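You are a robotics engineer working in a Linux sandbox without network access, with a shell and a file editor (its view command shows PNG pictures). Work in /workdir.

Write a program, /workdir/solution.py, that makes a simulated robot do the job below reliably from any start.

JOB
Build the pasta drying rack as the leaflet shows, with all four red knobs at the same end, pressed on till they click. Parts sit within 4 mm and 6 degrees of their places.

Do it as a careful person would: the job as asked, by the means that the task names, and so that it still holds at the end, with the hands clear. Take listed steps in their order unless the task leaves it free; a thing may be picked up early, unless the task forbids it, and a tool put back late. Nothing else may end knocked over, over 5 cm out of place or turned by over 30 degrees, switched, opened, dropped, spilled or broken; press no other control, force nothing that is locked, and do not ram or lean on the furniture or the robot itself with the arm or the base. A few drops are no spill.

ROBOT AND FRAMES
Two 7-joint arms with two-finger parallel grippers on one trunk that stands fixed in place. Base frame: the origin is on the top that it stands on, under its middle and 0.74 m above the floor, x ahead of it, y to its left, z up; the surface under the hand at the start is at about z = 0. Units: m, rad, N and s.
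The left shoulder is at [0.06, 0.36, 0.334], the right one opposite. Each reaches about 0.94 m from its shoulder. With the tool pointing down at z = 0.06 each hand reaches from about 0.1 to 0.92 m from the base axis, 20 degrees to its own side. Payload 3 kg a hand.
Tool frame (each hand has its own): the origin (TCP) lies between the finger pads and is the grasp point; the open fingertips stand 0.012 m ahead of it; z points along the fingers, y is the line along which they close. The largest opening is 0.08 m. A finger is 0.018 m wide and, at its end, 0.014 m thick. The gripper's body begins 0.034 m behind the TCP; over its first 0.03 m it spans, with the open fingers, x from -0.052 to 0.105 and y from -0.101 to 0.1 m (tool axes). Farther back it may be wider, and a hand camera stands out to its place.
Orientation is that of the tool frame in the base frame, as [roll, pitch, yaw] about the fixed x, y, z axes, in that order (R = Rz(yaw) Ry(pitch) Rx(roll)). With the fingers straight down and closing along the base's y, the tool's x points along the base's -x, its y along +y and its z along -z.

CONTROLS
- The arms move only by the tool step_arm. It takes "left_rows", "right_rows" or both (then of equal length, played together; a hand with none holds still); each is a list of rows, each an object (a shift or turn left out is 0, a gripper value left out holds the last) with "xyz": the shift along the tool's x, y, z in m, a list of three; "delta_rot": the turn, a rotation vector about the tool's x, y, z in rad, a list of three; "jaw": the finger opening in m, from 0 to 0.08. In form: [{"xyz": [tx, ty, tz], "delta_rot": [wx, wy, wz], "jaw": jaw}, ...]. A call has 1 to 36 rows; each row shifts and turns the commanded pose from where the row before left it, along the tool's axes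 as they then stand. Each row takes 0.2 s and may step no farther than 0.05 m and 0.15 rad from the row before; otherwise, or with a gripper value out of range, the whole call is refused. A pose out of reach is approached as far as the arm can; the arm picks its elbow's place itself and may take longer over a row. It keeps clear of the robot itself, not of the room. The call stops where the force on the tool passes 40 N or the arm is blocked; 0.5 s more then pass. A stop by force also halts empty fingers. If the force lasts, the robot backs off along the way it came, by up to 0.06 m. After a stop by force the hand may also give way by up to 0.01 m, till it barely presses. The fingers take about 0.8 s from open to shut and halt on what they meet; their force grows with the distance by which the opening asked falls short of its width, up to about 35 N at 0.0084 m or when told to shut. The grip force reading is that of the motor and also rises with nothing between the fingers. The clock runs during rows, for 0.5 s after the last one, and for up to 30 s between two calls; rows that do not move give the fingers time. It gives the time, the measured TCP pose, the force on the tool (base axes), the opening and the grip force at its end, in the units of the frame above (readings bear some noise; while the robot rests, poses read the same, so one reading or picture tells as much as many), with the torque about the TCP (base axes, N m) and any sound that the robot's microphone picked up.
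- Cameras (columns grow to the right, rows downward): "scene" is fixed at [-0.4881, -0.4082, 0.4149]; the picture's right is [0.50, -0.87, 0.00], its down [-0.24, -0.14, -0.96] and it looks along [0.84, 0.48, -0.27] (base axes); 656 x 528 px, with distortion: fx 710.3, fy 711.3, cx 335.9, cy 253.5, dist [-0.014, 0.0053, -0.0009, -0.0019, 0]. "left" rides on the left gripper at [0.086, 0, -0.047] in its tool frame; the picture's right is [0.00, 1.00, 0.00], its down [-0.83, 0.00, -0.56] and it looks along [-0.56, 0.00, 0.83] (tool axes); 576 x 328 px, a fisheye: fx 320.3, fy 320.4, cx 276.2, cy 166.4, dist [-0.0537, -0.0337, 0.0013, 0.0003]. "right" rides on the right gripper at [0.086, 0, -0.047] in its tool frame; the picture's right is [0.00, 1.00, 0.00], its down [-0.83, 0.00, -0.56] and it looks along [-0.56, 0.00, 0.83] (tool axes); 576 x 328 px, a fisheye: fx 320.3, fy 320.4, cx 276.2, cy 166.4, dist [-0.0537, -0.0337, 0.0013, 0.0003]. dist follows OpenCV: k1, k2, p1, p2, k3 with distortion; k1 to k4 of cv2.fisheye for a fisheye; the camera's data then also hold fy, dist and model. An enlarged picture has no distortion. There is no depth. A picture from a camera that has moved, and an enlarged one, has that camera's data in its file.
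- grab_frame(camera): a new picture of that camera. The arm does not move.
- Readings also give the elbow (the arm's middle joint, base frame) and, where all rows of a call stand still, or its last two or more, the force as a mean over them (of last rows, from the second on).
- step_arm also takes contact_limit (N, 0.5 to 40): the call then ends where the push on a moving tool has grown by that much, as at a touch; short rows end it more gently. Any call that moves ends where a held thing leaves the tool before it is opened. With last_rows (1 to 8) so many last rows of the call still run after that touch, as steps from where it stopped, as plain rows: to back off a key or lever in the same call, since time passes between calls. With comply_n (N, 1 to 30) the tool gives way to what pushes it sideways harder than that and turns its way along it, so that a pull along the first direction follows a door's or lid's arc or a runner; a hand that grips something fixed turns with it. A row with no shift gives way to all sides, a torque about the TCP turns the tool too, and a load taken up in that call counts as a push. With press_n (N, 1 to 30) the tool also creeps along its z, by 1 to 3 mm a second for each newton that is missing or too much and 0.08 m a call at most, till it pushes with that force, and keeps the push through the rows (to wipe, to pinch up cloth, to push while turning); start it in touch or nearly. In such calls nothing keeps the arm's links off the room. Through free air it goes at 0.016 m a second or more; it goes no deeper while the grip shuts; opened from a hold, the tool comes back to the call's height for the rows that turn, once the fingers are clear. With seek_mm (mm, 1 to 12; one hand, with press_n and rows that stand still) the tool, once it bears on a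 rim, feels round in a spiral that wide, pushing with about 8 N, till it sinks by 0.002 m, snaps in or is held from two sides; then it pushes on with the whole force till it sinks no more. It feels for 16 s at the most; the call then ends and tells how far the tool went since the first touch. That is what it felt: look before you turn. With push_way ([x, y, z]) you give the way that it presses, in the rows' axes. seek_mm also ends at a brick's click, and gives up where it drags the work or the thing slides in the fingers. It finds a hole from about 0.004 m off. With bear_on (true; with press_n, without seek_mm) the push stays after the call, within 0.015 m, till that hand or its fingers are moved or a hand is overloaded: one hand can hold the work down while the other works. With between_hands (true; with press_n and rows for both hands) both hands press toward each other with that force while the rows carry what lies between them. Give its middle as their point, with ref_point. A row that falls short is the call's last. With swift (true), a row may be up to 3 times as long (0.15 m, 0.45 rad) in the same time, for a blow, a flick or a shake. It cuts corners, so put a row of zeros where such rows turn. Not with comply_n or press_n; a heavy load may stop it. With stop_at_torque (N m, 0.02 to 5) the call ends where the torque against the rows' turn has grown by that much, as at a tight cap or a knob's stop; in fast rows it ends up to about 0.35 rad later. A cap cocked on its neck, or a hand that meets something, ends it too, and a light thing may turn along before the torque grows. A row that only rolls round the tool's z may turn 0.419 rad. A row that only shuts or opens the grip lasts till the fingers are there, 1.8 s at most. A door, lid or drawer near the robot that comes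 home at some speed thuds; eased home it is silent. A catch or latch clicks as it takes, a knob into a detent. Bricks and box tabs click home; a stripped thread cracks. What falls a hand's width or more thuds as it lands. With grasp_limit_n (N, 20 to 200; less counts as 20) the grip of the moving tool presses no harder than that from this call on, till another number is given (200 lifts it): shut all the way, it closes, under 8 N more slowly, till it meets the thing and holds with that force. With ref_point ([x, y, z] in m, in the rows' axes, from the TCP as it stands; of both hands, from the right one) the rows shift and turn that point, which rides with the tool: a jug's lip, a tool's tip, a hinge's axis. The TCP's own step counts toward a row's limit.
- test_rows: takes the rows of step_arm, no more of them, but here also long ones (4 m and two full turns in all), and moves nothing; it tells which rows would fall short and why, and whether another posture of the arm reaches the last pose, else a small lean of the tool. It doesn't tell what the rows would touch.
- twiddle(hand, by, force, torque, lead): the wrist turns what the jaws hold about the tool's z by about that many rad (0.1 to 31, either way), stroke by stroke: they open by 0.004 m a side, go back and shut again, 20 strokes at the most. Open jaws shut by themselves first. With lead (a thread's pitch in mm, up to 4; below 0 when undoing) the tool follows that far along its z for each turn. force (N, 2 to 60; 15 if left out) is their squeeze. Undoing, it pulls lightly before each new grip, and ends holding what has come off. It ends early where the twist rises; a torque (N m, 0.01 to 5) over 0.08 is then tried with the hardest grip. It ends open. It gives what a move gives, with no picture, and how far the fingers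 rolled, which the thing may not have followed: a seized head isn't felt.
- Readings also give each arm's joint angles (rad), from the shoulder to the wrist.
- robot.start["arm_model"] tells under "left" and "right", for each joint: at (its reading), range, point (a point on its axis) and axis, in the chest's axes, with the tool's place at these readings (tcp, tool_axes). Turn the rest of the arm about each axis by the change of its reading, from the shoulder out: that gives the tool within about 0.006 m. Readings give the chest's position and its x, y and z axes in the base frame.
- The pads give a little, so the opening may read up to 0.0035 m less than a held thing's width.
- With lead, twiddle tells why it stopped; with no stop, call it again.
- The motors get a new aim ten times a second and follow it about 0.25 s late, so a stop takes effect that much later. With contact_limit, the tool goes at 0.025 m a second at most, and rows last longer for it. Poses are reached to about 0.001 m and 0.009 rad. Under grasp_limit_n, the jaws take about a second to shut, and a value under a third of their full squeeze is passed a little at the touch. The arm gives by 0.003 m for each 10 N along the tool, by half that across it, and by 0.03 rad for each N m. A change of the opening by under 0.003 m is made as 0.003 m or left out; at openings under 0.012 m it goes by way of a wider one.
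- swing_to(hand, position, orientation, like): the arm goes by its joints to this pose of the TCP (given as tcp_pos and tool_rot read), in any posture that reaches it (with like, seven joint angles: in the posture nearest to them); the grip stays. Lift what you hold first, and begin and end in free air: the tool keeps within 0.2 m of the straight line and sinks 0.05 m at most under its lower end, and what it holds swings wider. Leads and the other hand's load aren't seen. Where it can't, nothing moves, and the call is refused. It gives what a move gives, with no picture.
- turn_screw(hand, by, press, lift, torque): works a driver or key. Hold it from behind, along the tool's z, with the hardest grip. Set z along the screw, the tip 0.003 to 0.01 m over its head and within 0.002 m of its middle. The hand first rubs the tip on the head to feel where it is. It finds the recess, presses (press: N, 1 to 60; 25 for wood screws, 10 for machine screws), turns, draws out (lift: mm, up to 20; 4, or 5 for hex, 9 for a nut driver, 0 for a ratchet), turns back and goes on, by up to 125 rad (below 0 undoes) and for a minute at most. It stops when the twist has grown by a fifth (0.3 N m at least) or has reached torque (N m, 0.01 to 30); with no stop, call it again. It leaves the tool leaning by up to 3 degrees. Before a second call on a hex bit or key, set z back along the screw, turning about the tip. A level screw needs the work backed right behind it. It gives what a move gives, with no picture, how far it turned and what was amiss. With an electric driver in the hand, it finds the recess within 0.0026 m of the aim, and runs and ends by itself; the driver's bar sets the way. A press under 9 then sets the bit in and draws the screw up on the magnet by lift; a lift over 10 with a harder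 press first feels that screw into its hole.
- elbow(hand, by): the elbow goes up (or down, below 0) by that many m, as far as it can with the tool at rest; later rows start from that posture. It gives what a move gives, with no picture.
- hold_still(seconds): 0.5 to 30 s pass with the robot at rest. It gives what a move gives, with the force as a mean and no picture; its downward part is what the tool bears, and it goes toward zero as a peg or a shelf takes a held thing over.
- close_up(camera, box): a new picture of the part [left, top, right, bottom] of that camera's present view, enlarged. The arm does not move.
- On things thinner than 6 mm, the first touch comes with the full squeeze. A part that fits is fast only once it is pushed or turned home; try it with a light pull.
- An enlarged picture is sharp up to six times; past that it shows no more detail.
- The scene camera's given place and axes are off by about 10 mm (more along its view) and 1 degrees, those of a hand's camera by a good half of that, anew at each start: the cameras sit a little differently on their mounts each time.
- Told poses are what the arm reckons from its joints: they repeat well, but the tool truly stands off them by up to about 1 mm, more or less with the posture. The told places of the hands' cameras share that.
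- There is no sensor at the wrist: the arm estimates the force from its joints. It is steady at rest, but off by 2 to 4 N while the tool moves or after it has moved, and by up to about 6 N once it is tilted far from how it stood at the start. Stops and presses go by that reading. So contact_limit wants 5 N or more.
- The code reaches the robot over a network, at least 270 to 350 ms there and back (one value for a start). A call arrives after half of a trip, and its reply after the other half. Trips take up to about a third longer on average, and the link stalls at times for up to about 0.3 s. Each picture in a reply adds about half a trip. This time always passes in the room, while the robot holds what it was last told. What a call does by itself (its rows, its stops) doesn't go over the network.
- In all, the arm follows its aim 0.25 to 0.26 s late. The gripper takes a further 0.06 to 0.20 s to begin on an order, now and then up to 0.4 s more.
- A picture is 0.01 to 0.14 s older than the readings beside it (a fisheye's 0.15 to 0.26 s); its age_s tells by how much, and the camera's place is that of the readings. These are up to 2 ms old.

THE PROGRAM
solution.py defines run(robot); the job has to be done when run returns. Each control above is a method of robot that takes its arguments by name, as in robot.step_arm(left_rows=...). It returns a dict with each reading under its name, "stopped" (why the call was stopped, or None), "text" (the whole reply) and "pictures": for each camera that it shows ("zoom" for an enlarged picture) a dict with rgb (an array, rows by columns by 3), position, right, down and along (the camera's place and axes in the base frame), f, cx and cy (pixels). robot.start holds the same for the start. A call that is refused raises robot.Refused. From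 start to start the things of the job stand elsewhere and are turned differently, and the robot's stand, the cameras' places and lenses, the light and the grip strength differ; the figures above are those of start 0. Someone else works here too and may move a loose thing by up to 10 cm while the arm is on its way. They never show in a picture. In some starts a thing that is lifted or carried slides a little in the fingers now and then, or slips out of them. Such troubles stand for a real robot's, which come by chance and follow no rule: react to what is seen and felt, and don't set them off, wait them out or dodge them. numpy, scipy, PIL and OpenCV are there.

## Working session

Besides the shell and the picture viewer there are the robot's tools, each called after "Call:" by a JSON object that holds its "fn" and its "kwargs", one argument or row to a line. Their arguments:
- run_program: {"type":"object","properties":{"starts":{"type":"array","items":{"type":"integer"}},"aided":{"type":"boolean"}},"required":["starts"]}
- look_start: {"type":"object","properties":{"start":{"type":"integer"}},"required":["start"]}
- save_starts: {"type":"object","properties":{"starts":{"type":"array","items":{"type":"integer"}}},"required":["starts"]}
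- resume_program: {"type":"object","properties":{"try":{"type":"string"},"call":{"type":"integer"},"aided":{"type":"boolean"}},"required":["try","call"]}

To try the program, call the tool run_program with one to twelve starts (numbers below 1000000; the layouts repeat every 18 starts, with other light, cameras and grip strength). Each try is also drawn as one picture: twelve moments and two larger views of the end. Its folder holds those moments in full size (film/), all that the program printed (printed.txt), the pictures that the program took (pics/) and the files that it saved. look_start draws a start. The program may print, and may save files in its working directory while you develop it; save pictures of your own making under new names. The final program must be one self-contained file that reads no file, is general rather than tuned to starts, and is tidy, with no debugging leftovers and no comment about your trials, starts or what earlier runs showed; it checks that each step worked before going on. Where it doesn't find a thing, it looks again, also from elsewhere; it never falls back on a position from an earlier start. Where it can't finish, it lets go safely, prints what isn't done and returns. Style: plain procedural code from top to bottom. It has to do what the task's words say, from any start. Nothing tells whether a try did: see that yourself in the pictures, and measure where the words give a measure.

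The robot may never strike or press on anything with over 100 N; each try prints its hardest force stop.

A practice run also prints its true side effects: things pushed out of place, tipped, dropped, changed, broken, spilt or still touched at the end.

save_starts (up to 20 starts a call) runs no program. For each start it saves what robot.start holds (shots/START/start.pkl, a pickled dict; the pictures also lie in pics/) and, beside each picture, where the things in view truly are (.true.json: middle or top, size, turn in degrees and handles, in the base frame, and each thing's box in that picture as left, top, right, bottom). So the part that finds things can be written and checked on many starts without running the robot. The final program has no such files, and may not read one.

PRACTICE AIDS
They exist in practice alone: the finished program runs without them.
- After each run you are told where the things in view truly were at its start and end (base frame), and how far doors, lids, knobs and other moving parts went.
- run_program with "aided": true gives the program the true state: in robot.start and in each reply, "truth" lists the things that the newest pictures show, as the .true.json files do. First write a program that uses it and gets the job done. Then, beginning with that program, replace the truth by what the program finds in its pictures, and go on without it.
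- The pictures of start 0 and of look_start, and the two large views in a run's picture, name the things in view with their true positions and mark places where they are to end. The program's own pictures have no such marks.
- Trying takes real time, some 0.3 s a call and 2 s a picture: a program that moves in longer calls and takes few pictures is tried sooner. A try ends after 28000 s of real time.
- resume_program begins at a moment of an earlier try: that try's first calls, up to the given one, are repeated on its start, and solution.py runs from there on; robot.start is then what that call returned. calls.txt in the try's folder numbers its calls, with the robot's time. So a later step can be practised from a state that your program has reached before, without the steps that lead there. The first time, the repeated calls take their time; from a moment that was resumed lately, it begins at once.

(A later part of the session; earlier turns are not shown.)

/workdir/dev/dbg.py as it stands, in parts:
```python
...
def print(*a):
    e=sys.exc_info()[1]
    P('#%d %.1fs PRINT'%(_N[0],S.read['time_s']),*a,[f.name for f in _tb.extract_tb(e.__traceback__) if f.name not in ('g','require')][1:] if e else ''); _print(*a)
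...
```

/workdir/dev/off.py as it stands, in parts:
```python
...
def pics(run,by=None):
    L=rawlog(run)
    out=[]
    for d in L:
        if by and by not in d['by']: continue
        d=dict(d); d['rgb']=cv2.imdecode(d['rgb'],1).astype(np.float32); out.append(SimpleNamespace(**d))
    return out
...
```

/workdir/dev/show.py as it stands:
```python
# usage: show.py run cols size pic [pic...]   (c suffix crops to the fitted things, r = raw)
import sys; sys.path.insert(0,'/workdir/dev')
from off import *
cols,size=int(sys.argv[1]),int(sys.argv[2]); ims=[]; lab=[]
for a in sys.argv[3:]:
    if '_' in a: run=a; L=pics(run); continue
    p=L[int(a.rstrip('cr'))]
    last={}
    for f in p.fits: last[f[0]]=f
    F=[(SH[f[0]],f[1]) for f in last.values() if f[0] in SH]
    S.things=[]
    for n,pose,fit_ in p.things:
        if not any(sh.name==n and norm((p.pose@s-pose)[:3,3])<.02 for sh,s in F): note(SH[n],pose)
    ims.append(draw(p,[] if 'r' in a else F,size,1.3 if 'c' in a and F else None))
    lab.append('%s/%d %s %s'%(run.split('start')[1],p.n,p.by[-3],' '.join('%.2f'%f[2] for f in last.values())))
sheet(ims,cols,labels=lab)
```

```bash
cd /workdir && ./t 038_start148 'fit_tray' 200 200 'lay_fing' | grep -B42 -A8 "has come out" | cut -c1-190
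```

```text
== 038_start148
#110 260.1s > fit_tray []
 best tray [36,37] T[424.3,-93.6,9.9][0.1,1.3,39.5] d [-0.3 -0.5 5.7 2.2 22.4 0.5] q 0.96
 locate tray [36,37] T[424.2,-93.6,9.8][0.2,1.4,39.5] d [-0. 0. -0. 1.1 1.3 0. ] q 0.96
#116 276.2s > pick [right,trayT[424.2,-93.6,9.8][0.2,1.4,39.5],[T[-26.5,0.0,18.0][180.0,0.0,-0.0],0.05,0.068,[0.0,0.0,
 locate tray [38] T[424.7,-93.6,9.9][0.2,1.4,39.2] d [0.3 -0.3 0.1 0. -0.3 -5.5] q 0.92
 best tray [38] T[424.7,-93.6,10.0][0.2,1.3,39.1] d [0.1 -0. 0.1 0. -0.2 -0.5] q 0.92
 inspect 40 b[349.0,109.4,31.8]0.93 u[-89.6,0.5]0.88 u[90.2,-0.1]0.97
 locate tray [39,40] T[348.6,110.6,31.9][0.3,-0.3,-90.5] d [-0. 0. 0. 1.8 -2.5 -1.7] q 0.99
#137 330.8s > fit_rod [-0.066]
 inspect 42 b[349.0,109.1,31.7]0.93 u[-89.6,0.3]0.88 u[90.1,-0.2]0.97
 best rod [43,44] T[377.4,516.3,27.5][0.0,0.0,-88.6] d [0.6 0.1 1.5 0. -0.2 -0.1] q 0.81
 locate rod [43,44] T[377.4,516.3,27.6][0.0,0.0,-88.6] d [0.1 0. 0.1 0. 0.2 -0.1] q 0.80
#149 363.0s > pick [left,rodT[377.4,516.3,27.6][0.0,0.0,-88.6],[T[55.5,-0.3,1.9][169.7,14.8,177.3],0.01,0.019,[0.0,0.0
 locate rod [45] T[377.7,516.9,27.6][-0.0,0.0,-88.5] d [-0.6 0.3 0. -0. 0.2 2. ] q 0.79
 best rod [45] T[377.6,517.0,27.6][-0.0,0.0,-88.5] d [-0.1 -0.1 0. -0. 0.2 0.8] q 0.85
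 locate upright [46,47] T[349.4,198.6,159.6][-0.2,-0.0,-90.0] d [0. 0. -0. -0. -0.1 0.1] q 0.92
 best rod [46,47] T[286.6,432.2,160.1][-0.1,-1.0,-91.9] d [4.3 1.2 1.3 0. -14.2 -24.6] q 0.73
 steer True [0.4,0.4,0.3] [0.4,0.2,0.3] [-1.8 1.1 0.6]
 locate upright [48] T[349.5,194.3,159.7][-0.3,1.9,-90.1] d [-0. -0.1 0. -1.3 1.8 0.8] q 0.93
 steer True [-0.6,-0.8,0.3] [-0.6,-0.1,-0.0] [-2.3 6.2 1.4]
#179 428.6s > find_threaded [-0.066]
 best rod [49,50] T[275.7,274.3,168.3][0.6,6.1,-84.4] d [1.7 -8.2 8.2 5.3 107.1 103.3] q 0.23
 best rod [49,50] T[275.6,273.9,168.6][0.6,6.1,-84.4] d [20.4 -0.1 0.3 -0. 0.8 -0.1] q 0.22
#184 438.8s PRINT Setback: the rod has come out of the upright. ['fit_rod','find_threaded']
#186 445.2s > find_rack []
 inspect 54 b[354.7,75.0,31.8]0.91 u[-86.3,-0.3]0.89 u[89.6,-0.6]0.89
#198 482.1s > fit_rod [-0.066]
 inspect 56 b[354.7,74.5,32.2]0.86 u[-86.3,-0.4]0.87 u[89.2,-1.3]0.81
#204 498.3s > survey [rod]
 best rod [61,62] T[328.0,514.8,27.9][-0.0,0.2,-88.7] d [0.4 0. 1.6 -0.1 2.6 0.1] q 0.81
 locate rod [61,62] T[328.0,514.8,27.9][-0.0,0.2,-88.7] d [0. 0. 0.1 -0.1 0.4 -0.1] q 0.79
#219 546.9s > pick [left,rodT[328.0,514.8,27.9][0.0,0.2,-88.7],[T[56.5,-0.0,-1.9][-180.0,15.0,-180.0],0.01,0.019,[0.0,
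```

```bash
cd /workdir && sed -n '/#149 /,/#186 /p' runs/038_start148/trace.txt | cut -c1-260 | sed 's/  */ /g' | tail -14;  sed -n '168,185p' runs/038_start148/calls.txt | cut -c1-200; python3 dev/show.py 3 520 038_start148 46 47 48 49 50 53; python3 - <<'X'
import sys; sys.path.insert(0,'dev')
from off import *
P=pics('038_start148')
for n in (46,47,48,49,50,51):
    print(n,P[n].call,[(t['name'][-7:],np.round(t['centre'],3).tolist(),t.get('yaw')) for t in P[n].truth or [] if 'base' in t['name'] or ('drying' in t['name'] and t['centre'][1]<.4)])
X
```

```text
#149 363.0s > pick [left,rodT[377.4, 516.3, 27.6][0.0, 0.0, -88.6],[T[55.5, -0.3, 1.9][169.7, 14.8, 177.3],0.01,0.019,[0.0, 0.0, 50.0],T[0.0, 0.0, 0.0][40.0, 0.0, 0.0]]]
 locate rod [45] T[377.7, 516.9, 27.6][-0.0, 0.0, -88.5] d [-0.6 0.3 0. -0. 0.2 2. ] q 0.79
 best rod [45] T[377.6, 517.0, 27.6][-0.0, 0.0, -88.5] d [-0.1 -0.1 0. -0. 0.2 0.8] q 0.85
 #156 381.6s pick -> None
 locate upright [46, 47] T[349.4, 198.6, 159.6][-0.2, -0.0, -90.0] d [ 0. 0. -0. -0. -0.1 0.1] q 0.92
 best rod [46, 47] T[286.6, 432.2, 160.1][-0.1, -1.0, -91.9] d [ 4.3 1.2 1.3 0. -14.2 -24.6] q 0.73
 steer True [0.4, 0.4, 0.3] [0.4, 0.2, 0.3] [-1.8 1.1 0.6]
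 locate upright [48] T[349.5, 194.3, 159.7][-0.3, 1.9, -90.1] d [-0. -0.1 0. -1.3 1.8 0.8] q 0.93
 steer True [-0.6, -0.8, 0.3] [-0.6, -0.1, -0.0] [-2.3 6.2 1.4]
#179 428.6s > find_threaded [-0.066]
 best rod [49, 50] T[275.7, 274.3, 168.3][0.6, 6.1, -84.4] d [ 1.7 -8.2 8.2 5.3 107.1 103.3] q 0.23
 best rod [49, 50] T[275.6, 273.9, 168.6][0.6, 6.1, -84.4] d [20.4 -0.1 0.3 -0. 0.8 -0.1] q 0.22
#184 438.8s PRINT Setback: the rod has come out of the upright. ['fit_rod', 'find_threaded']
#186 445.2s > find_rack []
168 404.2 s step_arm
169 407.0 s step_arm
170 407.5 s close_up
171 409.2 s step_arm
172 413.6 s step_arm
173 417.2 s step_arm
174 419.4 s step_arm
175 421.1 s step_arm
176 422.6 s step_arm
177 424.9 s swing_to
178 427.0 s swing_to
179 428.6 s step_arm
180 431.6 s swing_to
181 433.9 s swing_to
182 434.3 s close_up
183 438.8 s swing_to
184 439.2 s close_up
185 444.2 s step_arm
46 161 [('ck base', [0.349, 0.109, 0.019], 90.0), ('ing rod', [0.285, 0.342, 0.16], 177.0)]
47 163 [('ck base', [0.349, 0.109, 0.019], 90.0), ('ing rod', [0.287, 0.344, 0.163], -176.0)]
48 170 [('ck base', [0.349, 0.109, 0.019], 90.0), ('ing rod', [0.287, 0.312, 0.161], -176.0)]
49 182 [('ck base', [0.355, 0.075, 0.019], 96.0), ('ing rod', [0.34, 0.235, 0.007], -109.0)]
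50 184 [('ck base', [0.355, 0.075, 0.019], 96.0), ('ing rod', [0.34, 0.235, 0.007], -109.0)]
51 189 [('ck base', [0.355, 0.075, 0.019], 96.0), ('ing rod', [0.34, 0.235, 0.007], -109.0)]
```

View /workdir/tmp/m.png

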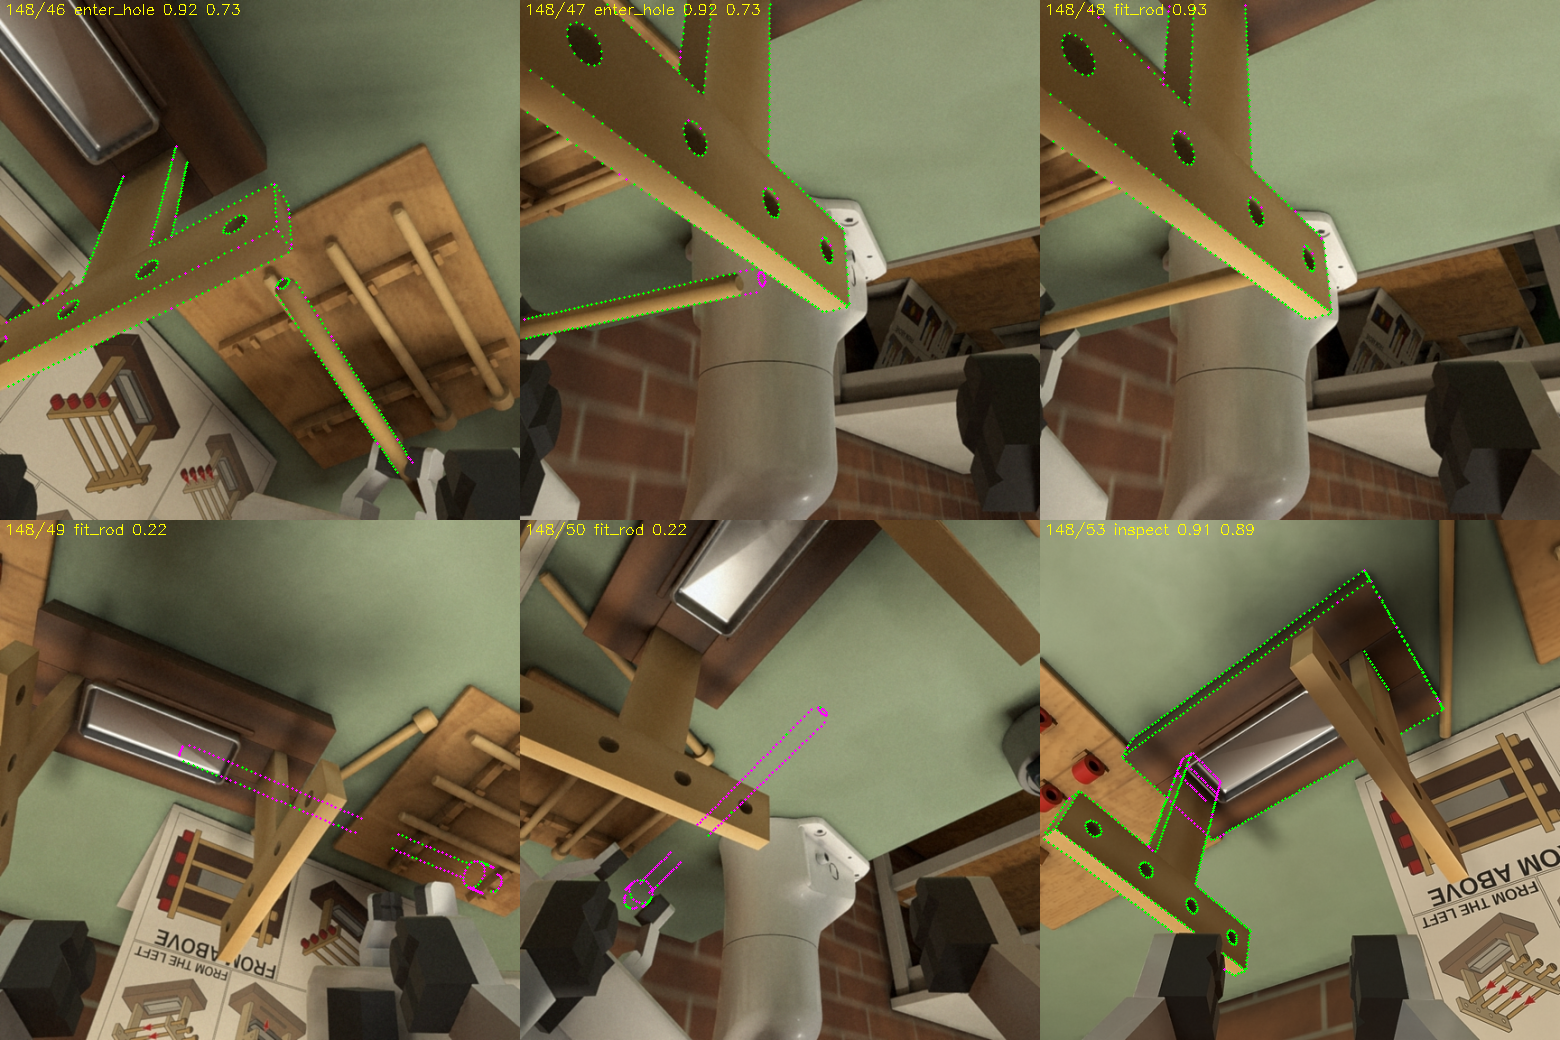

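```bash
cd /workdir && wc -l src/*.py && cat src/e_handle.py
```

```text
  219 src/a_geom.py
  262 src/b_motion.py
  223 src/c_vision.py
  218 src/d_find.py
  312 src/e_handle.py
   69 src/f_base.py
  294 src/g_upright.py
   20 src/y_begin.py
   78 src/z_run.py
 1695 total

# ---------------------------------------------------------------- handling parts

HOVER = 0.05
UP = np.array([0, 0, HOVER])
PLAY = {'base': (0.003, 0.003, 0.001, 0.002, 0.002, 0.02), 'upright': (0.003, 0.003, 0.0015, 0.01, 0.02, 0.02),
        'tray': (0.003, 0.002, 0.002, 0.02, 0.02, 0.02), 'rod': (0.004, 0.001, 0.001, 0, 0.005, 0.005),
        'knob': (0.003, 0.001, 0.001, 0, 0.02, 0.02)}  # how far a fitted part may have moved since it was seen


def next_loose(hand, shape):
    """The loose part of this shape that lies farthest from the hand's shoulder, looked at closely."""
    for looker in (hand, hand, OTHER[hand]):
        if missing(shape):
            survey(shape)
        require(loose(shape), f'no {shape.name} is to be seen')
        thing = max(loose(shape), key=lambda other: norm(other.pose[:2, 3] - S.arm[hand].points[0, :2]))
        park(OTHER[looker])
        with suppress(Setback):
            thing = examine(looker, thing)
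            park(OTHER[hand])
            return thing
        S.in_vain += 1
    raise Setback(f'no {shape.name} is where it seemed to be')


def close_on(hand, thing, grasp, width, jaw, way_out=UP):
    """Goes near a thing, makes sure that it is still there, goes in and shuts the fingers on it."""
    name = thing.shape.name
    set_jaw(hand, jaw)
    require(travel(hand, frame(way_out) @ thing.pose @ grasp), f'the way to the {name} is blocked')
    picture = snap(hand, (thing.pose @ grasp)[:3, 3], np.clip(thing.shape.radius + 0.02, 0.07, 0.11))
    spread = in_own_axes(thing.pose, (0.002, 0.002, 0.0005, 0.003, 0.003, 0.02))
    rough, _ = locate([picture], thing.shape, thing.pose, spread, apart=[thing])
    trials = [shift(x, y) @ rough for x, y in product((0, -0.001, 0.001), repeat=2)]
    pose, share = best_fit([picture], thing.shape, trials, spread, 0.9, reaches=[0.0007], apart=[thing])
    unmoved = norm(gap(pose, thing.pose)[:3]) < 0.0035
    require(share > (LEAST_SHARE[name] if unmoved else 0.85), f'the {name} has been moved')
    thing.pose = pose
    require(move(hand, pose @ grasp, step=0.0045, contact_limit=10), f'the fingers met something beside the {name}')
    require(abs(set_jaw(hand, 0) - width) < 0.004, f'the fingers missed the {name}')


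def make_way(hand, poses):
    """Retires the other hand if it stands too near these poses of this one; tells whether there is room."""
    return reachable(hand, poses, opening(hand), S.things, 0) or retire(OTHER[hand])


def let_go(hand, jaw, away):
    set_jaw(hand, jaw)
    S.held[hand] = None
    make_way(hand, [frame(away) @ S.aim[hand]])
    slide(hand, away, step=0.012)
    S.haven[hand] = S.aim[hand]


def held_pose(hand):
    return tool(hand) @ S.held[hand].pose


def gripping(hand):
    return opening(hand) > S.held[hand].width - 0.004


def laden(hand):
    """Whether the hand holds a part; one that has slipped out is struck off."""
    if S.held[hand] and not gripping(hand):
        S.held[hand] = None
    return bool(S.held[hand])


def check_grip(hand):
    require(gripping(hand), f'the {S.held[hand].shape.name} slipped out of the fingers')


def can_hold(hand, thing, poses, grasp, jaw):
    """Whether the hand has room, with this grasp on the part, at each of the part's poses."""
    lowest = apply(poses[-1], thing.shape.core)[:, 2].min()
    floor, tools = BOARD * (lowest > BOARD - 0.001), [pose @ grasp for pose in poses]
    return (apply(tools[-1], skin(finger_blocks(jaw), 1))[:, 2].min() > floor + 0.0005
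            and apply(tools[-1], BODY_SKIN)[:, 2].min() > floor + 0.015
            and reachable(hand, tools, jaw, [thing]))


def ways_out(hand, thing, place, grasp, jaw):
    """Shifts by which the hand can draw the part from this place: upward, a knob also toward the wrist's side.

    There is none where the fingers do not come from above, or where this grasp has failed before.
    """
    grip = place @ grasp
    ways = {'upright': [1.7 * UP, UP], 'knob': [UP, 0.4 * UP - HOVER * unit(grip[:3, 2] * (1, 1, 0.01))]}
    barred = any(norm(grip[:3, 3] - old[:3, 3]) < 0.004 and abs(grip[:3, 1] @ old[:3, 1]) > 0.9 for old in S.barred)
    if grip[2, 2] < -0.6 and not barred:
        for way in ways.get(thing.shape.name, [UP]):
            if can_hold(hand, thing, [frame(share * way) @ place for share in (1, 0.5, 0)], grasp, jaw):
                yield way


def choose_grasp(hand, thing, start, grasps, turns, stops):
    """The first of the grasps (pose on the part, width, jaw) with which the hand can take the part at start
    and bring it to the stops, with the way out and the first of the part's symmetric turns that allows it."""
    for grasp, width, jaw in grasps:
        for way_out in ways_out(hand, thing, start, grasp, jaw):
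            spins = (spin for spin in turns if can_hold(hand, thing, [s @ inv(spin) for s in stops], grasp, jaw))
            for spin in islice(spins, 1):
                if route(hand, frame(way_out) @ start @ grasp, jaw):
                    return grasp, width, jaw, way_out, spin
    return None


def take_hold(hand, thing, choice):
    grasp, width, jaw, way_out, spin = choice
    close_on(hand, thing, grasp, width, jaw, way_out)
    in_hand = inv(tool(hand)) @ thing.pose
    centred = shift(y=-(in_hand @ grasp)[1, 3]) @ in_hand @ spin
    S.held[hand] = SimpleNamespace(shape=thing.shape, pose=centred, width=width, jaw=jaw, source=thing.pose @ spin)


def pick(hand, thing, choice):
    S.barred.append(thing.pose @ choice[0])  # a grasp that fails stays on this list, so that another one is tried
    take_hold(hand, thing, choice)
    S.barred.pop()
    forget(thing)
    S.emptied.append(thing)
    lifted = slide(hand, choice[3], step=0.008)
    check_grip(hand)
    require(lifted, f'the {thing.shape.name} is stuck')


def carry(hand, place):
    arrived = travel(hand, place @ inv(S.held[hand].pose))
    check_grip(hand)
    require(arrived, f'the {S.held[hand].shape.name} could not be carried over')


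def put_down(hand, place):
    carry(hand, frame(UP) @ place)
    if slide(hand, -0.9 * UP, step=0.003, contact_limit=8):
        slide(hand, -0.09 * UP, step=0.0008, contact_limit=8)
    note(S.held[hand].shape, place)
    let_go(hand, S.held[hand].jaw, UP)


def put_back(hand):
    if laden(hand):
        put_down(hand, S.held[hand].source)


def round_grasps(x, width, tilts, rolls):
    """Grasps across a round part at x, with the wrist leaning back along it by tilt and round it by roll."""
    return [(downward((x, 0, 0), 180, tilt, roll) @ shift(z=-short) @ way, width, width + 0.009)
            for roll, tilt, short, way in product(rolls, tilts, (-0.002, 0.002, 0.0045, 0.0075), EITHER_WAY[::-1])]


def knob_grasps(knob):
    """Grasps from above on a knob as it rests: by its ends or its sides, in its middle or off it."""
    plumb = inv(knob.pose) @ level(knob.pose[:3, 3], yaw_of(knob.pose))
    headings = range(0, 360, 30) if abs(knob.pose[2, 0]) > 0.5 else (90, -90, 0, 180)
    spots = [((off, 0, 0.0075), heading) for off in (0, 0.007, -0.007) for heading in headings]
    return [(plumb @ turn('z', heading) @ downward(spot, 0, tilt), KNOB_HALF + KNOB_RADIUS, 0.029)
            for tilt in (0, 20, -20, 30, 40) for spot, heading in spots + [((0, 0, 0.014), h) for h in (90, -90)]]


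def rolls(limit):
    return [turn('x', roll) for roll in sorted(range(-limit, limit + 1, 10), key=abs)]


def spare_places(shape):
    """Where a part can be laid down: at the places from which one was taken, or on the bare table."""
    lies = {'knob': shift(z=KNOB_RADIUS), 'upright': shift(0, 0.046, 0.006) @ FLAT, 'tray': frame()}
    if shape is not UPRIGHT:
        yield from (old.pose for old in S.emptied if old.shape is shape and vacant(shape, old.pose))
    if shape is not ROD:
        obstacles = clutter()
        park('right')
        spots = np.array(list(product(np.arange(0.14, 0.42, 0.02), np.arange(-0.16, 0.2, 0.04), [0])))
        room = cdist(spots[:, :2], np.vstack([obstacles, apply(S.base.pose, BASE.skin)[:, :2]])).min(1)
        yield from (level(spots[i], yaw) @ lies[shape.name] for i in np.argsort(-room)
                    if room[i] > 0.03 + 0.6 * shape.radius for yaw in (-90, -135, 180, -45, 135, 0, 90, 45))


def rehandle(thing, grasps, turns, suits):
    """Has either hand move a part that lies awkwardly to a place that suits.

    A knob that stands on end is set down aslant, so that it tips onto its side.
    """
    for hand in HANDS:
        park(hand)
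    usable = {hand: [(grasp, width, jaw) for grasp, width, jaw in grasps
                     if list(ways_out(hand, thing, thing.pose, grasp, jaw))] for hand in HANDS}
    for place in islice(filter(suits, spare_places(thing.shape)), 30):
        place = place @ turn('y', -30 * round(thing.pose[2, 0]) * (thing.shape is KNOB))
        for hand in HANDS:
            choice = choose_grasp(hand, thing, thing.pose, usable[hand], turns, [frame(UP) @ place, place])
            if choice and route(hand, frame(UP) @ place @ inv(choice[4]) @ choice[0], choice[2]):
                pick(hand, thing, choice)
                return put_down(hand, place)
    S.barred = []
    raise Setback(f'the {thing.shape.name} lies where it cannot be taken')


def fetch(hand, shape, stops, grasps, turns, other_grasps=()):
    """Takes a loose part, unless it is in the hand already, so that it can be brought to the stops."""
    put_back(OTHER[hand])
    for _ in range(3):
        if laden(hand):
            return
        thing = next_loose(hand, shape)
        choice = choose_grasp(hand, thing, thing.pose, grasps, turns, stops)
        if choice:
            return pick(hand, thing, choice)
        anyhow = (knob_grasps(thing), rolls(180)) if shape is KNOB else (other_grasps or grasps, turns)
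        rehandle(thing, *anyhow, lambda place: choose_grasp(hand, thing, place, grasps, turns, stops))
    raise Setback(f'the {shape.name} cannot be held as it has to be')


def stereo(hand, spots, half, axis):
    """Two close-ups, from this hand's side and from well apart about the axis, that show all the spots."""
    middle, stations, pictures = np.mean(spots, axis=0), [], []
    for turned, elevation in product(range(-60, 61, 15), (25, 40, 55, 70)):
        poses = (viewpoint(hand, middle, turned - 90 * SIDE[hand], elevation, far) for far in (0.25, 0.32, 0.4))
        stations += islice((pose for pose in poses
                            if in_sight(pose @ S.eye[hand], np.array(spots), [hand_blocks(OTHER[hand])]).all()
                            and reachable(hand, [pose], opening(hand), margin=0.03)), 1)

    def merit(pair):
        rays = [middle - (pose @ S.eye[hand])[:3, 3] for pose in pair]
        return min(0.75, abs(np.cross(*unit(rays)) @ axis)) - 0.5 * norm(rays) - 0.03 * norm(gap(tool(hand), pair[0]))

    while len(pictures) < 2:
        pairs = list(product(stations, [picture.tool for picture in pictures] or stations))
        require(pairs, f'the {hand} hand found no place to watch from')
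        best = max(pairs, key=merit)[0]
        stations = [pose for pose in stations if pose is not best]
        if travel(hand, best):
            pictures.append(snap(hand, middle, half))
    return pictures


def move_rack(base_pose):
    moved = base_pose @ inv(S.base.pose)
    for thing in S.things:
        if thing.fitted:
            thing.pose = moved @ thing.pose


def crosswise(pose):
    """The pose of a base that lies flat at this place, with its x to the robot's right."""
    return level((*pose[:2, 3], BASE_TOP), yaw_of(pose) % 180 - 180)


def likely_poses(part):
    """Where a part of the rack may have got to: an upright leans and turns in its slot, the others slide."""
    x, y, _ = (inv(S.base.pose) @ part.pose)[:3, 3]
    y = min(HOLES, key=lambda hole: abs(hole - y))
    if part.shape is BASE:
        return [crosswise(part.pose) @ shift(0.007 * n) for n in range(-3, 4)]
    if part.shape is UPRIGHT:
        return [upright_place(SLOT_X * np.sign(x), 0, 1.1 * n, yaw) for n in range(-2, 6) for yaw in (-2, 0, 2)]
    if part.shape is TRAY:
        return [S.base.pose @ shift(0.002 * n) for n in range(-9, 10)]
    return [(rod_place if part.shape is ROD else knob_place)(y, 0.004 * n) for n in range(-2, 4)]


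def refit(pictures, part, pointing=0.):
    """Finds anew just where a part of the rack is."""
    play = np.multiply(PLAY[part.shape.name], (1, 1, len(pictures) > 1, 1, 1, 1))
    trials = sorted(likely_poses(part), key=lambda trial: norm(gap(trial, part.pose)))
    guess, _ = best_fit(pictures, part.shape, trials, play, 0.9, apart=[part])
    pose, share = locate(pictures, part.shape, guess, play, WIDE[2:], [part], pointing)
    require(share > 0.5, f'the {part.shape.name} is not where it was')
    if part.shape is BASE:
        move_rack(pose)
    part.pose = pose


def refit_held(pictures, hand):
    """Finds how the part sits in the fingers now; one that hangs free may have slid and turned between them."""
    check_grip(hand)
    held = S.held[hand]
    trials = [frame(0.005 * slid * way) @ tool(hand) @ turn('y', 3 * turned) @ held.pose
              for slid, turned in sorted(product(range(7), range(-7, 8)), key=norm)
              for way in (unit(-UP), tool(hand)[:3, 2])]
    spread = in_own_axes(held.pose, (0.003, 0.0015, 0.003, 0.01, 0.05, 0.01))
    pose, share = best_fit(pictures, held.shape, trials[:1] if S.threaded else trials, spread, 0.72, 0.08)
    require(share > LEAST_SHARE[held.shape.name], f'the {held.shape.name} is not to be made out in the fingers')
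    held.pose = inv(tool(hand)) @ pose


def sight(hand, host, spots, half, axis):
    """Has the other hand look from two sides at the held part and at the thing that it is to go into."""
    pictures = stereo(OTHER[hand], spots, half, axis)
    refit(pictures, host, 0.002)
    refit_held(pictures, hand)


def sits(pose, place, within=0.003):
    """Whether a part is at its place, apart from a turn about its own x."""
    return norm(gap(pose, place)[:3]) < within and abs(pose[:3, 0] @ place[:3, 0]) > np.cos(np.radians(4))


def steer(hand, places):
    """Takes the held part through the places in short moves, each of which brings it back on course."""
    tools = [place @ inv(S.held[hand].pose) for place in places]
    require(make_way(hand, tools), 'the other hand is in the way')
    arrived = move(hand, tools[0], step=0.005, spin=0.05)
    for pose in tools[1:]:
        arrived = arrived and gripping(hand) and move(hand, pose @ inv(tool(hand)) @ S.aim[hand],
                                                      step=0.003, contact_limit=10)
    check_grip(hand)
    return arrived
```

```bash
cd /workdir && cat src/g_upright.py
```

```text
def rack_views(half):
    """Pictures of the rack from the front left and the front right."""
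    middle, pictures = apply(S.base.pose, (0, 0, 0.065)) + 0.2 * sidestep(), []
    for hand in HANDS:
        park(OTHER[hand])
        stations = [(-h * SIDE[hand], e, d) for e in (55, 65, 75) for h in (30, 45, 15, 60) for d in (0.34, 0.42)]
        pictures.append(look(hand, middle, half, stations))
    return pictures


def inspect():
    """Makes sure that the fitted parts are there, finds just where, and gives the pictures."""
    pictures = rack_views(0.19)
    for part in S.rack.values():
        if part.shape is not TRAY:
            refit(pictures, part, 0.003 * (part is S.base))
    return pictures


# ---------------------------------------------------------------- step 2: the uprights

def upright_place(x, rise=0., lean=0., yaw=0.):
    return S.base.pose @ shift(x, 0, rise - SLOT_DEPTH) @ turn('y', lean) @ turn('z', yaw) @ shift(z=POST)


def bar_grasps(lowest):
    """Grasps on an upright's bar, down to that height as far as the hand's body allows."""
    tools = [downward((0, 0, 0), 90, tilt) for tilt in (0, 10, 15, 20, 25, 30)]
    return [(way @ shift(z=max(lowest, 0.021 - apply(pose, BODY_SKIN)[:, 2].min())) @ pose, 0.012, 0.034)
            for pose in tools for way in EITHER_WAY]


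def flat_grasps(spots, tilts):
    """Grasps on an upright that lies on its face, at spots (along the bar, down the leg), across the bar or the leg."""
    widths = {spot: 0.036 if spot[0] else 0.04 for spot in spots}
    return [(side @ inv(FLAT) @ downward((along, -down, 0.009), 0 if along else 90, tilt) @ way, width, width + 0.014)
            for ((along, down), width), tilt, side, way in product(widths.items(), tilts, EITHER_WAY, EITHER_WAY)]


def fit_upright(x):
    hand = 'right'
    on_leg, on_bar = [(0, 0.04 + 0.03 * n) for n in range(4)], [(along, 0) for along in (0.04, -0.04, 0.07, -0.07)]
    grasps = bar_grasps(-0.009) + flat_grasps(on_leg[:2], (35, 20, 0))
    anyhow = flat_grasps(on_leg + on_bar, (0, 25, -25))
    fetch(hand, UPRIGHT, [upright_place(x, HOVER), upright_place(x)], grasps, EITHER_WAY, anyhow)
    carry(hand, upright_place(x, SLOT_DEPTH + 0.03))
    sight(hand, S.base, [apply(S.base.pose, (x, 0, z)) for z in (0.003, 0.06)], 0.13, (0, 0, 1))
    entered = steer(hand, [upright_place(x, SLOT_DEPTH + rise) for rise in (0.014, 0.008, 0.003, -0.006)])
    require(entered, 'the upright missed its slot')
    slide(hand, (0, 0, upright_place(x)[2, 3] - held_pose(hand)[2, 3] - 0.001), step=0.003, contact_limit=12)
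    if not sits(held_pose(hand), upright_place(x)):
        refit_held([snap('left', apply(held_pose(hand), UPRIGHT.middle), 0.15)], hand)
    require(held_pose(hand)[2, 3] < upright_place(x, 0.003)[2, 3], 'the upright did not go down its slot')
    upright = note(UPRIGHT, upright_place(x))
    let_go(hand, S.held[hand].jaw, -HOVER * tool(hand)[:3, 2])
    refit([snap('left', apply(upright.pose, UPRIGHT.middle), 0.15)], upright)
    enlist(upright, x)


# ---------------------------------------------------------------- step 3: the tray

TRAY_GRIP = 0.0265  # held this far off its middle, the hand and its camera fit between the uprights


def tray_grasps(spots, tilts):
    """Grasps across the tray at these spots along it, high enough for the fingers to clear the base's ribs."""
    return [(way @ downward((x, 0, 0.018), 0, tilt), 0.05, 0.068) for tilt, x, way in product(tilts, spots, EITHER_WAY)]


def reach_between(hand, x, height):
    """Takes the hand down between the uprights, as near to x on the base as there is room."""
    x = np.sign(x) * np.clip(abs(x), TRAY_GRIP - 0.004, TRAY_GRIP + 0.004)
    down = S.base.pose @ downward((x, 0, height), 90 - 90 * np.sign(x))
    arrived = travel(hand, shift(z=0.17) @ down) and move(hand, shift(z=0.02) @ down, contact_limit=10)
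    require(arrived, 'the way down between the uprights is blocked')
    move(hand, down, step=0.003, contact_limit=10)


def fit_tray():
    """Lays the tray between the base's ribs, and shifts it along them as long as it is off their middle."""
    hand, above = 'right', shift(z=0.17) @ S.base.pose
    grasps = tray_grasps([TRAY_GRIP + 0.002 * n for n in sorted(range(-9, 10), key=abs)], (0,))
    anyhow = tray_grasps((0, 0.025, -0.025, 0.05, -0.05), (0, 20, -20, 35, -35))
    fetch(hand, TRAY, [above], grasps, EITHER_WAY, anyhow)
    carry(hand, above)
    x, _, height = inv(S.held[hand].pose)[:3, 3]
    reach_between(hand, x, height)
    check_grip(hand)
    tray = note(TRAY, held_pose(hand))
    for left_to_go in range(4, -1, -1):
        let_go(hand, 0.068, (0, 0, 0.18))
        refit(inspect(), tray)
        if sits(tray.pose, S.base.pose, 0.002):
            return enlist(tray, 0)
        require(left_to_go, 'the tray is off its place')
        off = np.clip((inv(S.base.pose) @ tray.pose)[0, 3], -0.008, 0.008)
        reach_between(hand, np.sign(x) * TRAY_GRIP + off / 2, 0.02)
        set_jaw(hand, 0)
        slide(hand, -off * S.base.pose[:3, 0], step=0.002)
        tray.pose = frame(-off * S.base.pose[:3, 0]) @ tray.pose


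# ---------------------------------------------------------------- step 4: the rods

SPAN = 2 * SLOT_X + 0.012  # over the outer faces of the uprights
TIP = (SHAFT, 0, 0)
BALANCE = 0.07  # drawn back this far, a rod rests in the first upright by itself


def rod_place(y, back=0.):
    """A rod's pose in the holes at y of both uprights, drawn back by that much from where it is to end."""
    start, end = (apply(inv(S.base.pose) @ S.rack['upright', x].pose, (0, y, 0)) for x in (-SLOT_X, SLOT_X))
    along = unit(end - start)
    side = unit(np.cross((0, 0, 1), along))
    return S.base.pose @ frame(start - (start[0] + SPAN / 2 + back) * along, np.c_[along, side, np.cross(along, side)])


def hole_place(x, y):
    """The mouth of the hole at y in the upright at x, with its x along the rod that is to go in."""
    return frame(apply(S.rack['upright', x].pose, (-0.006, y, 0)), rod_place(y)[:3, :3])


def enter_hole(x, y):
    """Puts the held rod's tip into an upright's hole; stirs it round a little if it only pushes the upright away."""
    hand, upright = 'left', S.rack['upright', x]

    def places(*depths):
        return [hole_place(x, y) @ shift(depth - SHAFT) for depth in depths]

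    too_near = apply(inv(hole_place(x, y)) @ held_pose(hand), TIP)[0] + 0.02
    if too_near > 0:
        steer(hand, [held_pose(hand) @ shift(-too_near)])
    steer(hand, places(-0.025))
    spots = apply(hole_place(x, y), [(-0.03, 0, 0), (0.013, 0, 0)])
    sight(hand, upright, spots, 0.11, upright.pose[:3, 0])
    lean = apply(inv(upright_place(x)) @ upright.pose, (0, y, 0))[0]
    steer(hand, places(-0.017, -0.01, -0.005, -0.003, -0.0015))
    outside, axes = S.aim[hand], rod_place(y)[:3, :3]
    for depth, radius, count in ((0.013, 0, 1), (0.014, 0.001, 8), (0.016, 0.002, 12)):
        ways = circle(depth - lean, radius, 1, count=count)[:, :3] @ axes.T
        move(hand, *(frame(way) @ outside for way in (*ways, ways.mean(0))), step=0.0015, contact_limit=8)
        refit([snap('right', spots[1], 0.11)], upright)
        if apply(inv(hole_place(x, y)) @ held_pose(hand), TIP)[0] > 0.004:
            return
    move(hand, outside, step=0.003)
    raise Setback('the rod missed its hole')


def thread_rod(y):
    """Puts a rod through the first upright as far as it takes to balance, and lets go."""
    hand = 'left'
    by_shaft = round_grasps(0.056, 0.01, (0, 15, 30), (0, 10, -10))
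    by_head = round_grasps(-0.0115, 0.0186, (10, 20, 30, 45, 0), (0, 10, -10))
    anyhow = [grasp for roll, x in product((0, 25, -25), (0.11, 0.185, 0.14, 0.08, 0.025))
              for grasp in round_grasps(x, 0.01, (0, -20, 20, -35, 35), (roll,))]
    stops = [rod_place(y, back) for back in (SHAFT + 0.03, 0.15, BALANCE)]
    fetch(hand, ROD, stops, by_shaft + by_head, rolls(50), anyhow)
    carry(hand, rod_place(y, SHAFT + 0.03))
    enter_hole(-SLOT_X, y)
    require(steer(hand, [rod_place(y, back) for back in (0.18, 0.13, 0.09, BALANCE)]), 'the rod sticks')
    S.threaded = note(ROD, held_pose(hand), fitted=True)
    let_go(hand, 0.03, -0.04 * tool(hand)[:3, 2])


def find_threaded(y):
    """Finds how the threaded rod hangs in the first upright."""
    rod, hole = S.threaded, hole_place(-SLOT_X, y)
    pictures = stereo('right', apply(hole, [(0.04, 0, 0), (0.13, 0, 0)]), 0.15, hole[:3, 0])
    trials = [hole @ turn('y', dip) @ turn('z', yaw) @ shift((inv(hole) @ rod.pose)[0, 3])
              for yaw, dip in sorted(product(range(-8, 9, 2), repeat=2), key=norm)]
    spread = (0.004, 0.001, 0.001, 0, 0.02, 0.02)
    aimed, _ = best_fit(pictures, ROD, trials, spread, 0.7)
    rod.pose, share = best_fit(pictures, ROD, [aimed @ shift(0.005 * n) for n in range(-4, 5)], spread, 1)
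    if share < 0.5:
        forget(rod)
        S.threaded = None
        raise Setback('the rod has come out of the upright')


def lay_fingers(hand, rod, end):
    """Lays the side of the shut fingers against an end of the rod, whose x points into the rack."""
    set_jaw(hand, 0)
    start = end @ shift(-0.028)
    for tilt, spin in product((0, 20, 40), rolls(50)):
        touch = spin @ downward((0, 0, 0), 0, -tilt) @ shift(0.009, 0, -0.009 if tilt else -0.003)
        if reachable(hand, [start @ touch, end @ touch], 0, [rod]) and travel(hand, start @ touch):
            require(move(hand, end @ touch, step=0.004, contact_limit=10), f'the {hand} fingers met something')
            return
    raise Setback(f'the {hand} hand does not get to the end of the rod')


def fit_rod(y):
    """Threads a rod, then takes it anew near its tip, where it can be guided into the second upright."""
    hand = 'left'
    inspect()
    if not (laden(hand) or S.threaded):
        for earlier in HOLES[:HOLES.index(y)]:  # rods work their way back as the uprights rock in their slots
            lay_fingers(hand, S.rack['rod', earlier], rod_place(earlier, HEAD))
            move(hand, S.haven[hand], step=0.01)
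            S.rack['rod', earlier].pose = rod_place(earlier)
    if not S.threaded:
        thread_rod(y)
    find_threaded(y)
    park('right')
    rod = S.threaded
    choice = choose_grasp(hand, rod, rod.pose, round_grasps(0.16, 0.01, (0, 10, 20), (0, 10, -10)),
                          [frame()], [rod_place(y, 0.04), rod_place(y, 0.003)])
    require(choice, 'the threaded rod is out of reach')
    take_hold(hand, rod, choice)
    try:
        enter_hole(SLOT_X, y)
        steer(hand, [rod_place(y, back) for back in (0.008, -0.001)])
    except Setback:
        if gripping(hand):
            steer(hand, [rod_place(y, BALANCE)])
        raise
    finally:
        rod.pose = held_pose(hand)
        let_go(hand, 0.03, (0, 0, HOVER))
    require(sits(rod.pose, rod_place(y), 0.008), 'the rod does not go all the way')
    rod.pose, S.threaded = rod_place(y), None
    enlist(rod, y)


# ---------------------------------------------------------------- step 5: the knobs

KNOB_SEAT = SHAFT - 0.002  # where the middle of a knob that has clicked lies on its rod


def knob_place(y, back=0.):
    """A knob's pose on its rod, which rests on the bottoms of its holes."""
    return rod_place(y) @ shift(KNOB_SEAT + back, 0, -0.0006)


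def slip_knob_on(y):
    """Slips a knob over its rod's tip and lets go, while the left hand backs the rod's head."""
    hand, upright = 'right', S.rack['upright', SLOT_X]
    by_sides = [(downward((0.002, 0, 0.008), 180), 2 * KNOB_RADIUS, 0.0265)]  # just over the rails of its cradle
    upright.pose = upright_place(SLOT_X)  # if it leans outward, the knob will push it back to there
    fetch(hand, KNOB, [knob_place(y, 0.048), knob_place(y, 0.001)], by_sides, rolls(40))
    carry(hand, knob_place(y, 0.048))
    spots = apply(knob_place(y), [(-0.018, 0, 0.02), (0.038, 0, 0)])
    sight(hand, upright, spots, 0.11, rod_place(y)[:3, 0])
    lay_fingers('left', S.rack['rod', y], rod_place(y, HEAD))
    S.heard = []
    steer(hand, [knob_place(y, back) for back in (0.028, 0.02, 0.014, 0.008, 0.0005)])
    require(sits(held_pose(hand), knob_place(y), 0.0045), 'the knob does not go over the rod')
    let_go(hand, 0.031, 0.03 * rod_place(y)[:3, 0])


def clicked():
    return any('snap' in sound or 'click' in sound for sound in S.heard)


def fit_knob(y):
    """Presses a knob on with the right fingers till it clicks; the left ones make up for what they give."""
    if looks_like(inspect()[1], KNOB, knob_place(y, 0.001)):
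        lay_fingers('left', S.rack['rod', y], rod_place(y, HEAD))
    else:
        slip_knob_on(y)
    along, stand = rod_place(y)[:3, 0], tool('left')[:3, 3]
    lay_fingers('right', S.rack['rod', y], knob_place(y, KNOB_HALF + 0.002) @ turn('z', 180))
    for _ in range(20):
        give = (stand - tool('left')[:3, 3]) @ along
        slide_both(left=np.clip(give, 0, 0.001) * along, right=-0.0008 * along)
        if clicked() or S.read['stopped'] or force('right') @ along > 33:
            break
    slide_both(12, left=-0.024 * along, right=0.024 * along)
    require(clicked(), 'the knob did not click')
    enlist(note(KNOB, knob_place(y)), y)


# ---------------------------------------------------------------- truing up

def stands_true(within):
    """Whether the uprights and the knobs, and with them the rods, are seen at their places."""
    inspect()
    knob_row = upright_place(KNOB_SEAT - SPAN / 2 - 0.0005)
    return (all(sits(S.rack['upright', x].pose, upright_place(x), within) for x in (-SLOT_X, SLOT_X))
            and all(sits(S.rack['knob', y].pose, knob_row @ shift(y=y), within) for y in HOLES))


def true_up():
    """Sets the uprights, which have play in their slots, plumb: leans both to their stops and brings them back."""
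    hand, upright = 'right', S.rack['upright', SLOT_X]
    if not stands_true(0.0017):
        choice = choose_grasp(hand, upright, upright.pose, bar_grasps(0.018), [frame()], [upright.pose])
        require(choice, 'the upright is out of reach')
        close_on(hand, upright, *choice[:4])
        move(hand, *(upright_place(SLOT_X, lean=lean) @ choice[0] for lean in (2.2, 0)), step=0.001, contact_limit=8)
        let_go(hand, choice[2], (0, 0, HOVER))
        require(stands_true(0.003), 'the rack does not stand true')
```

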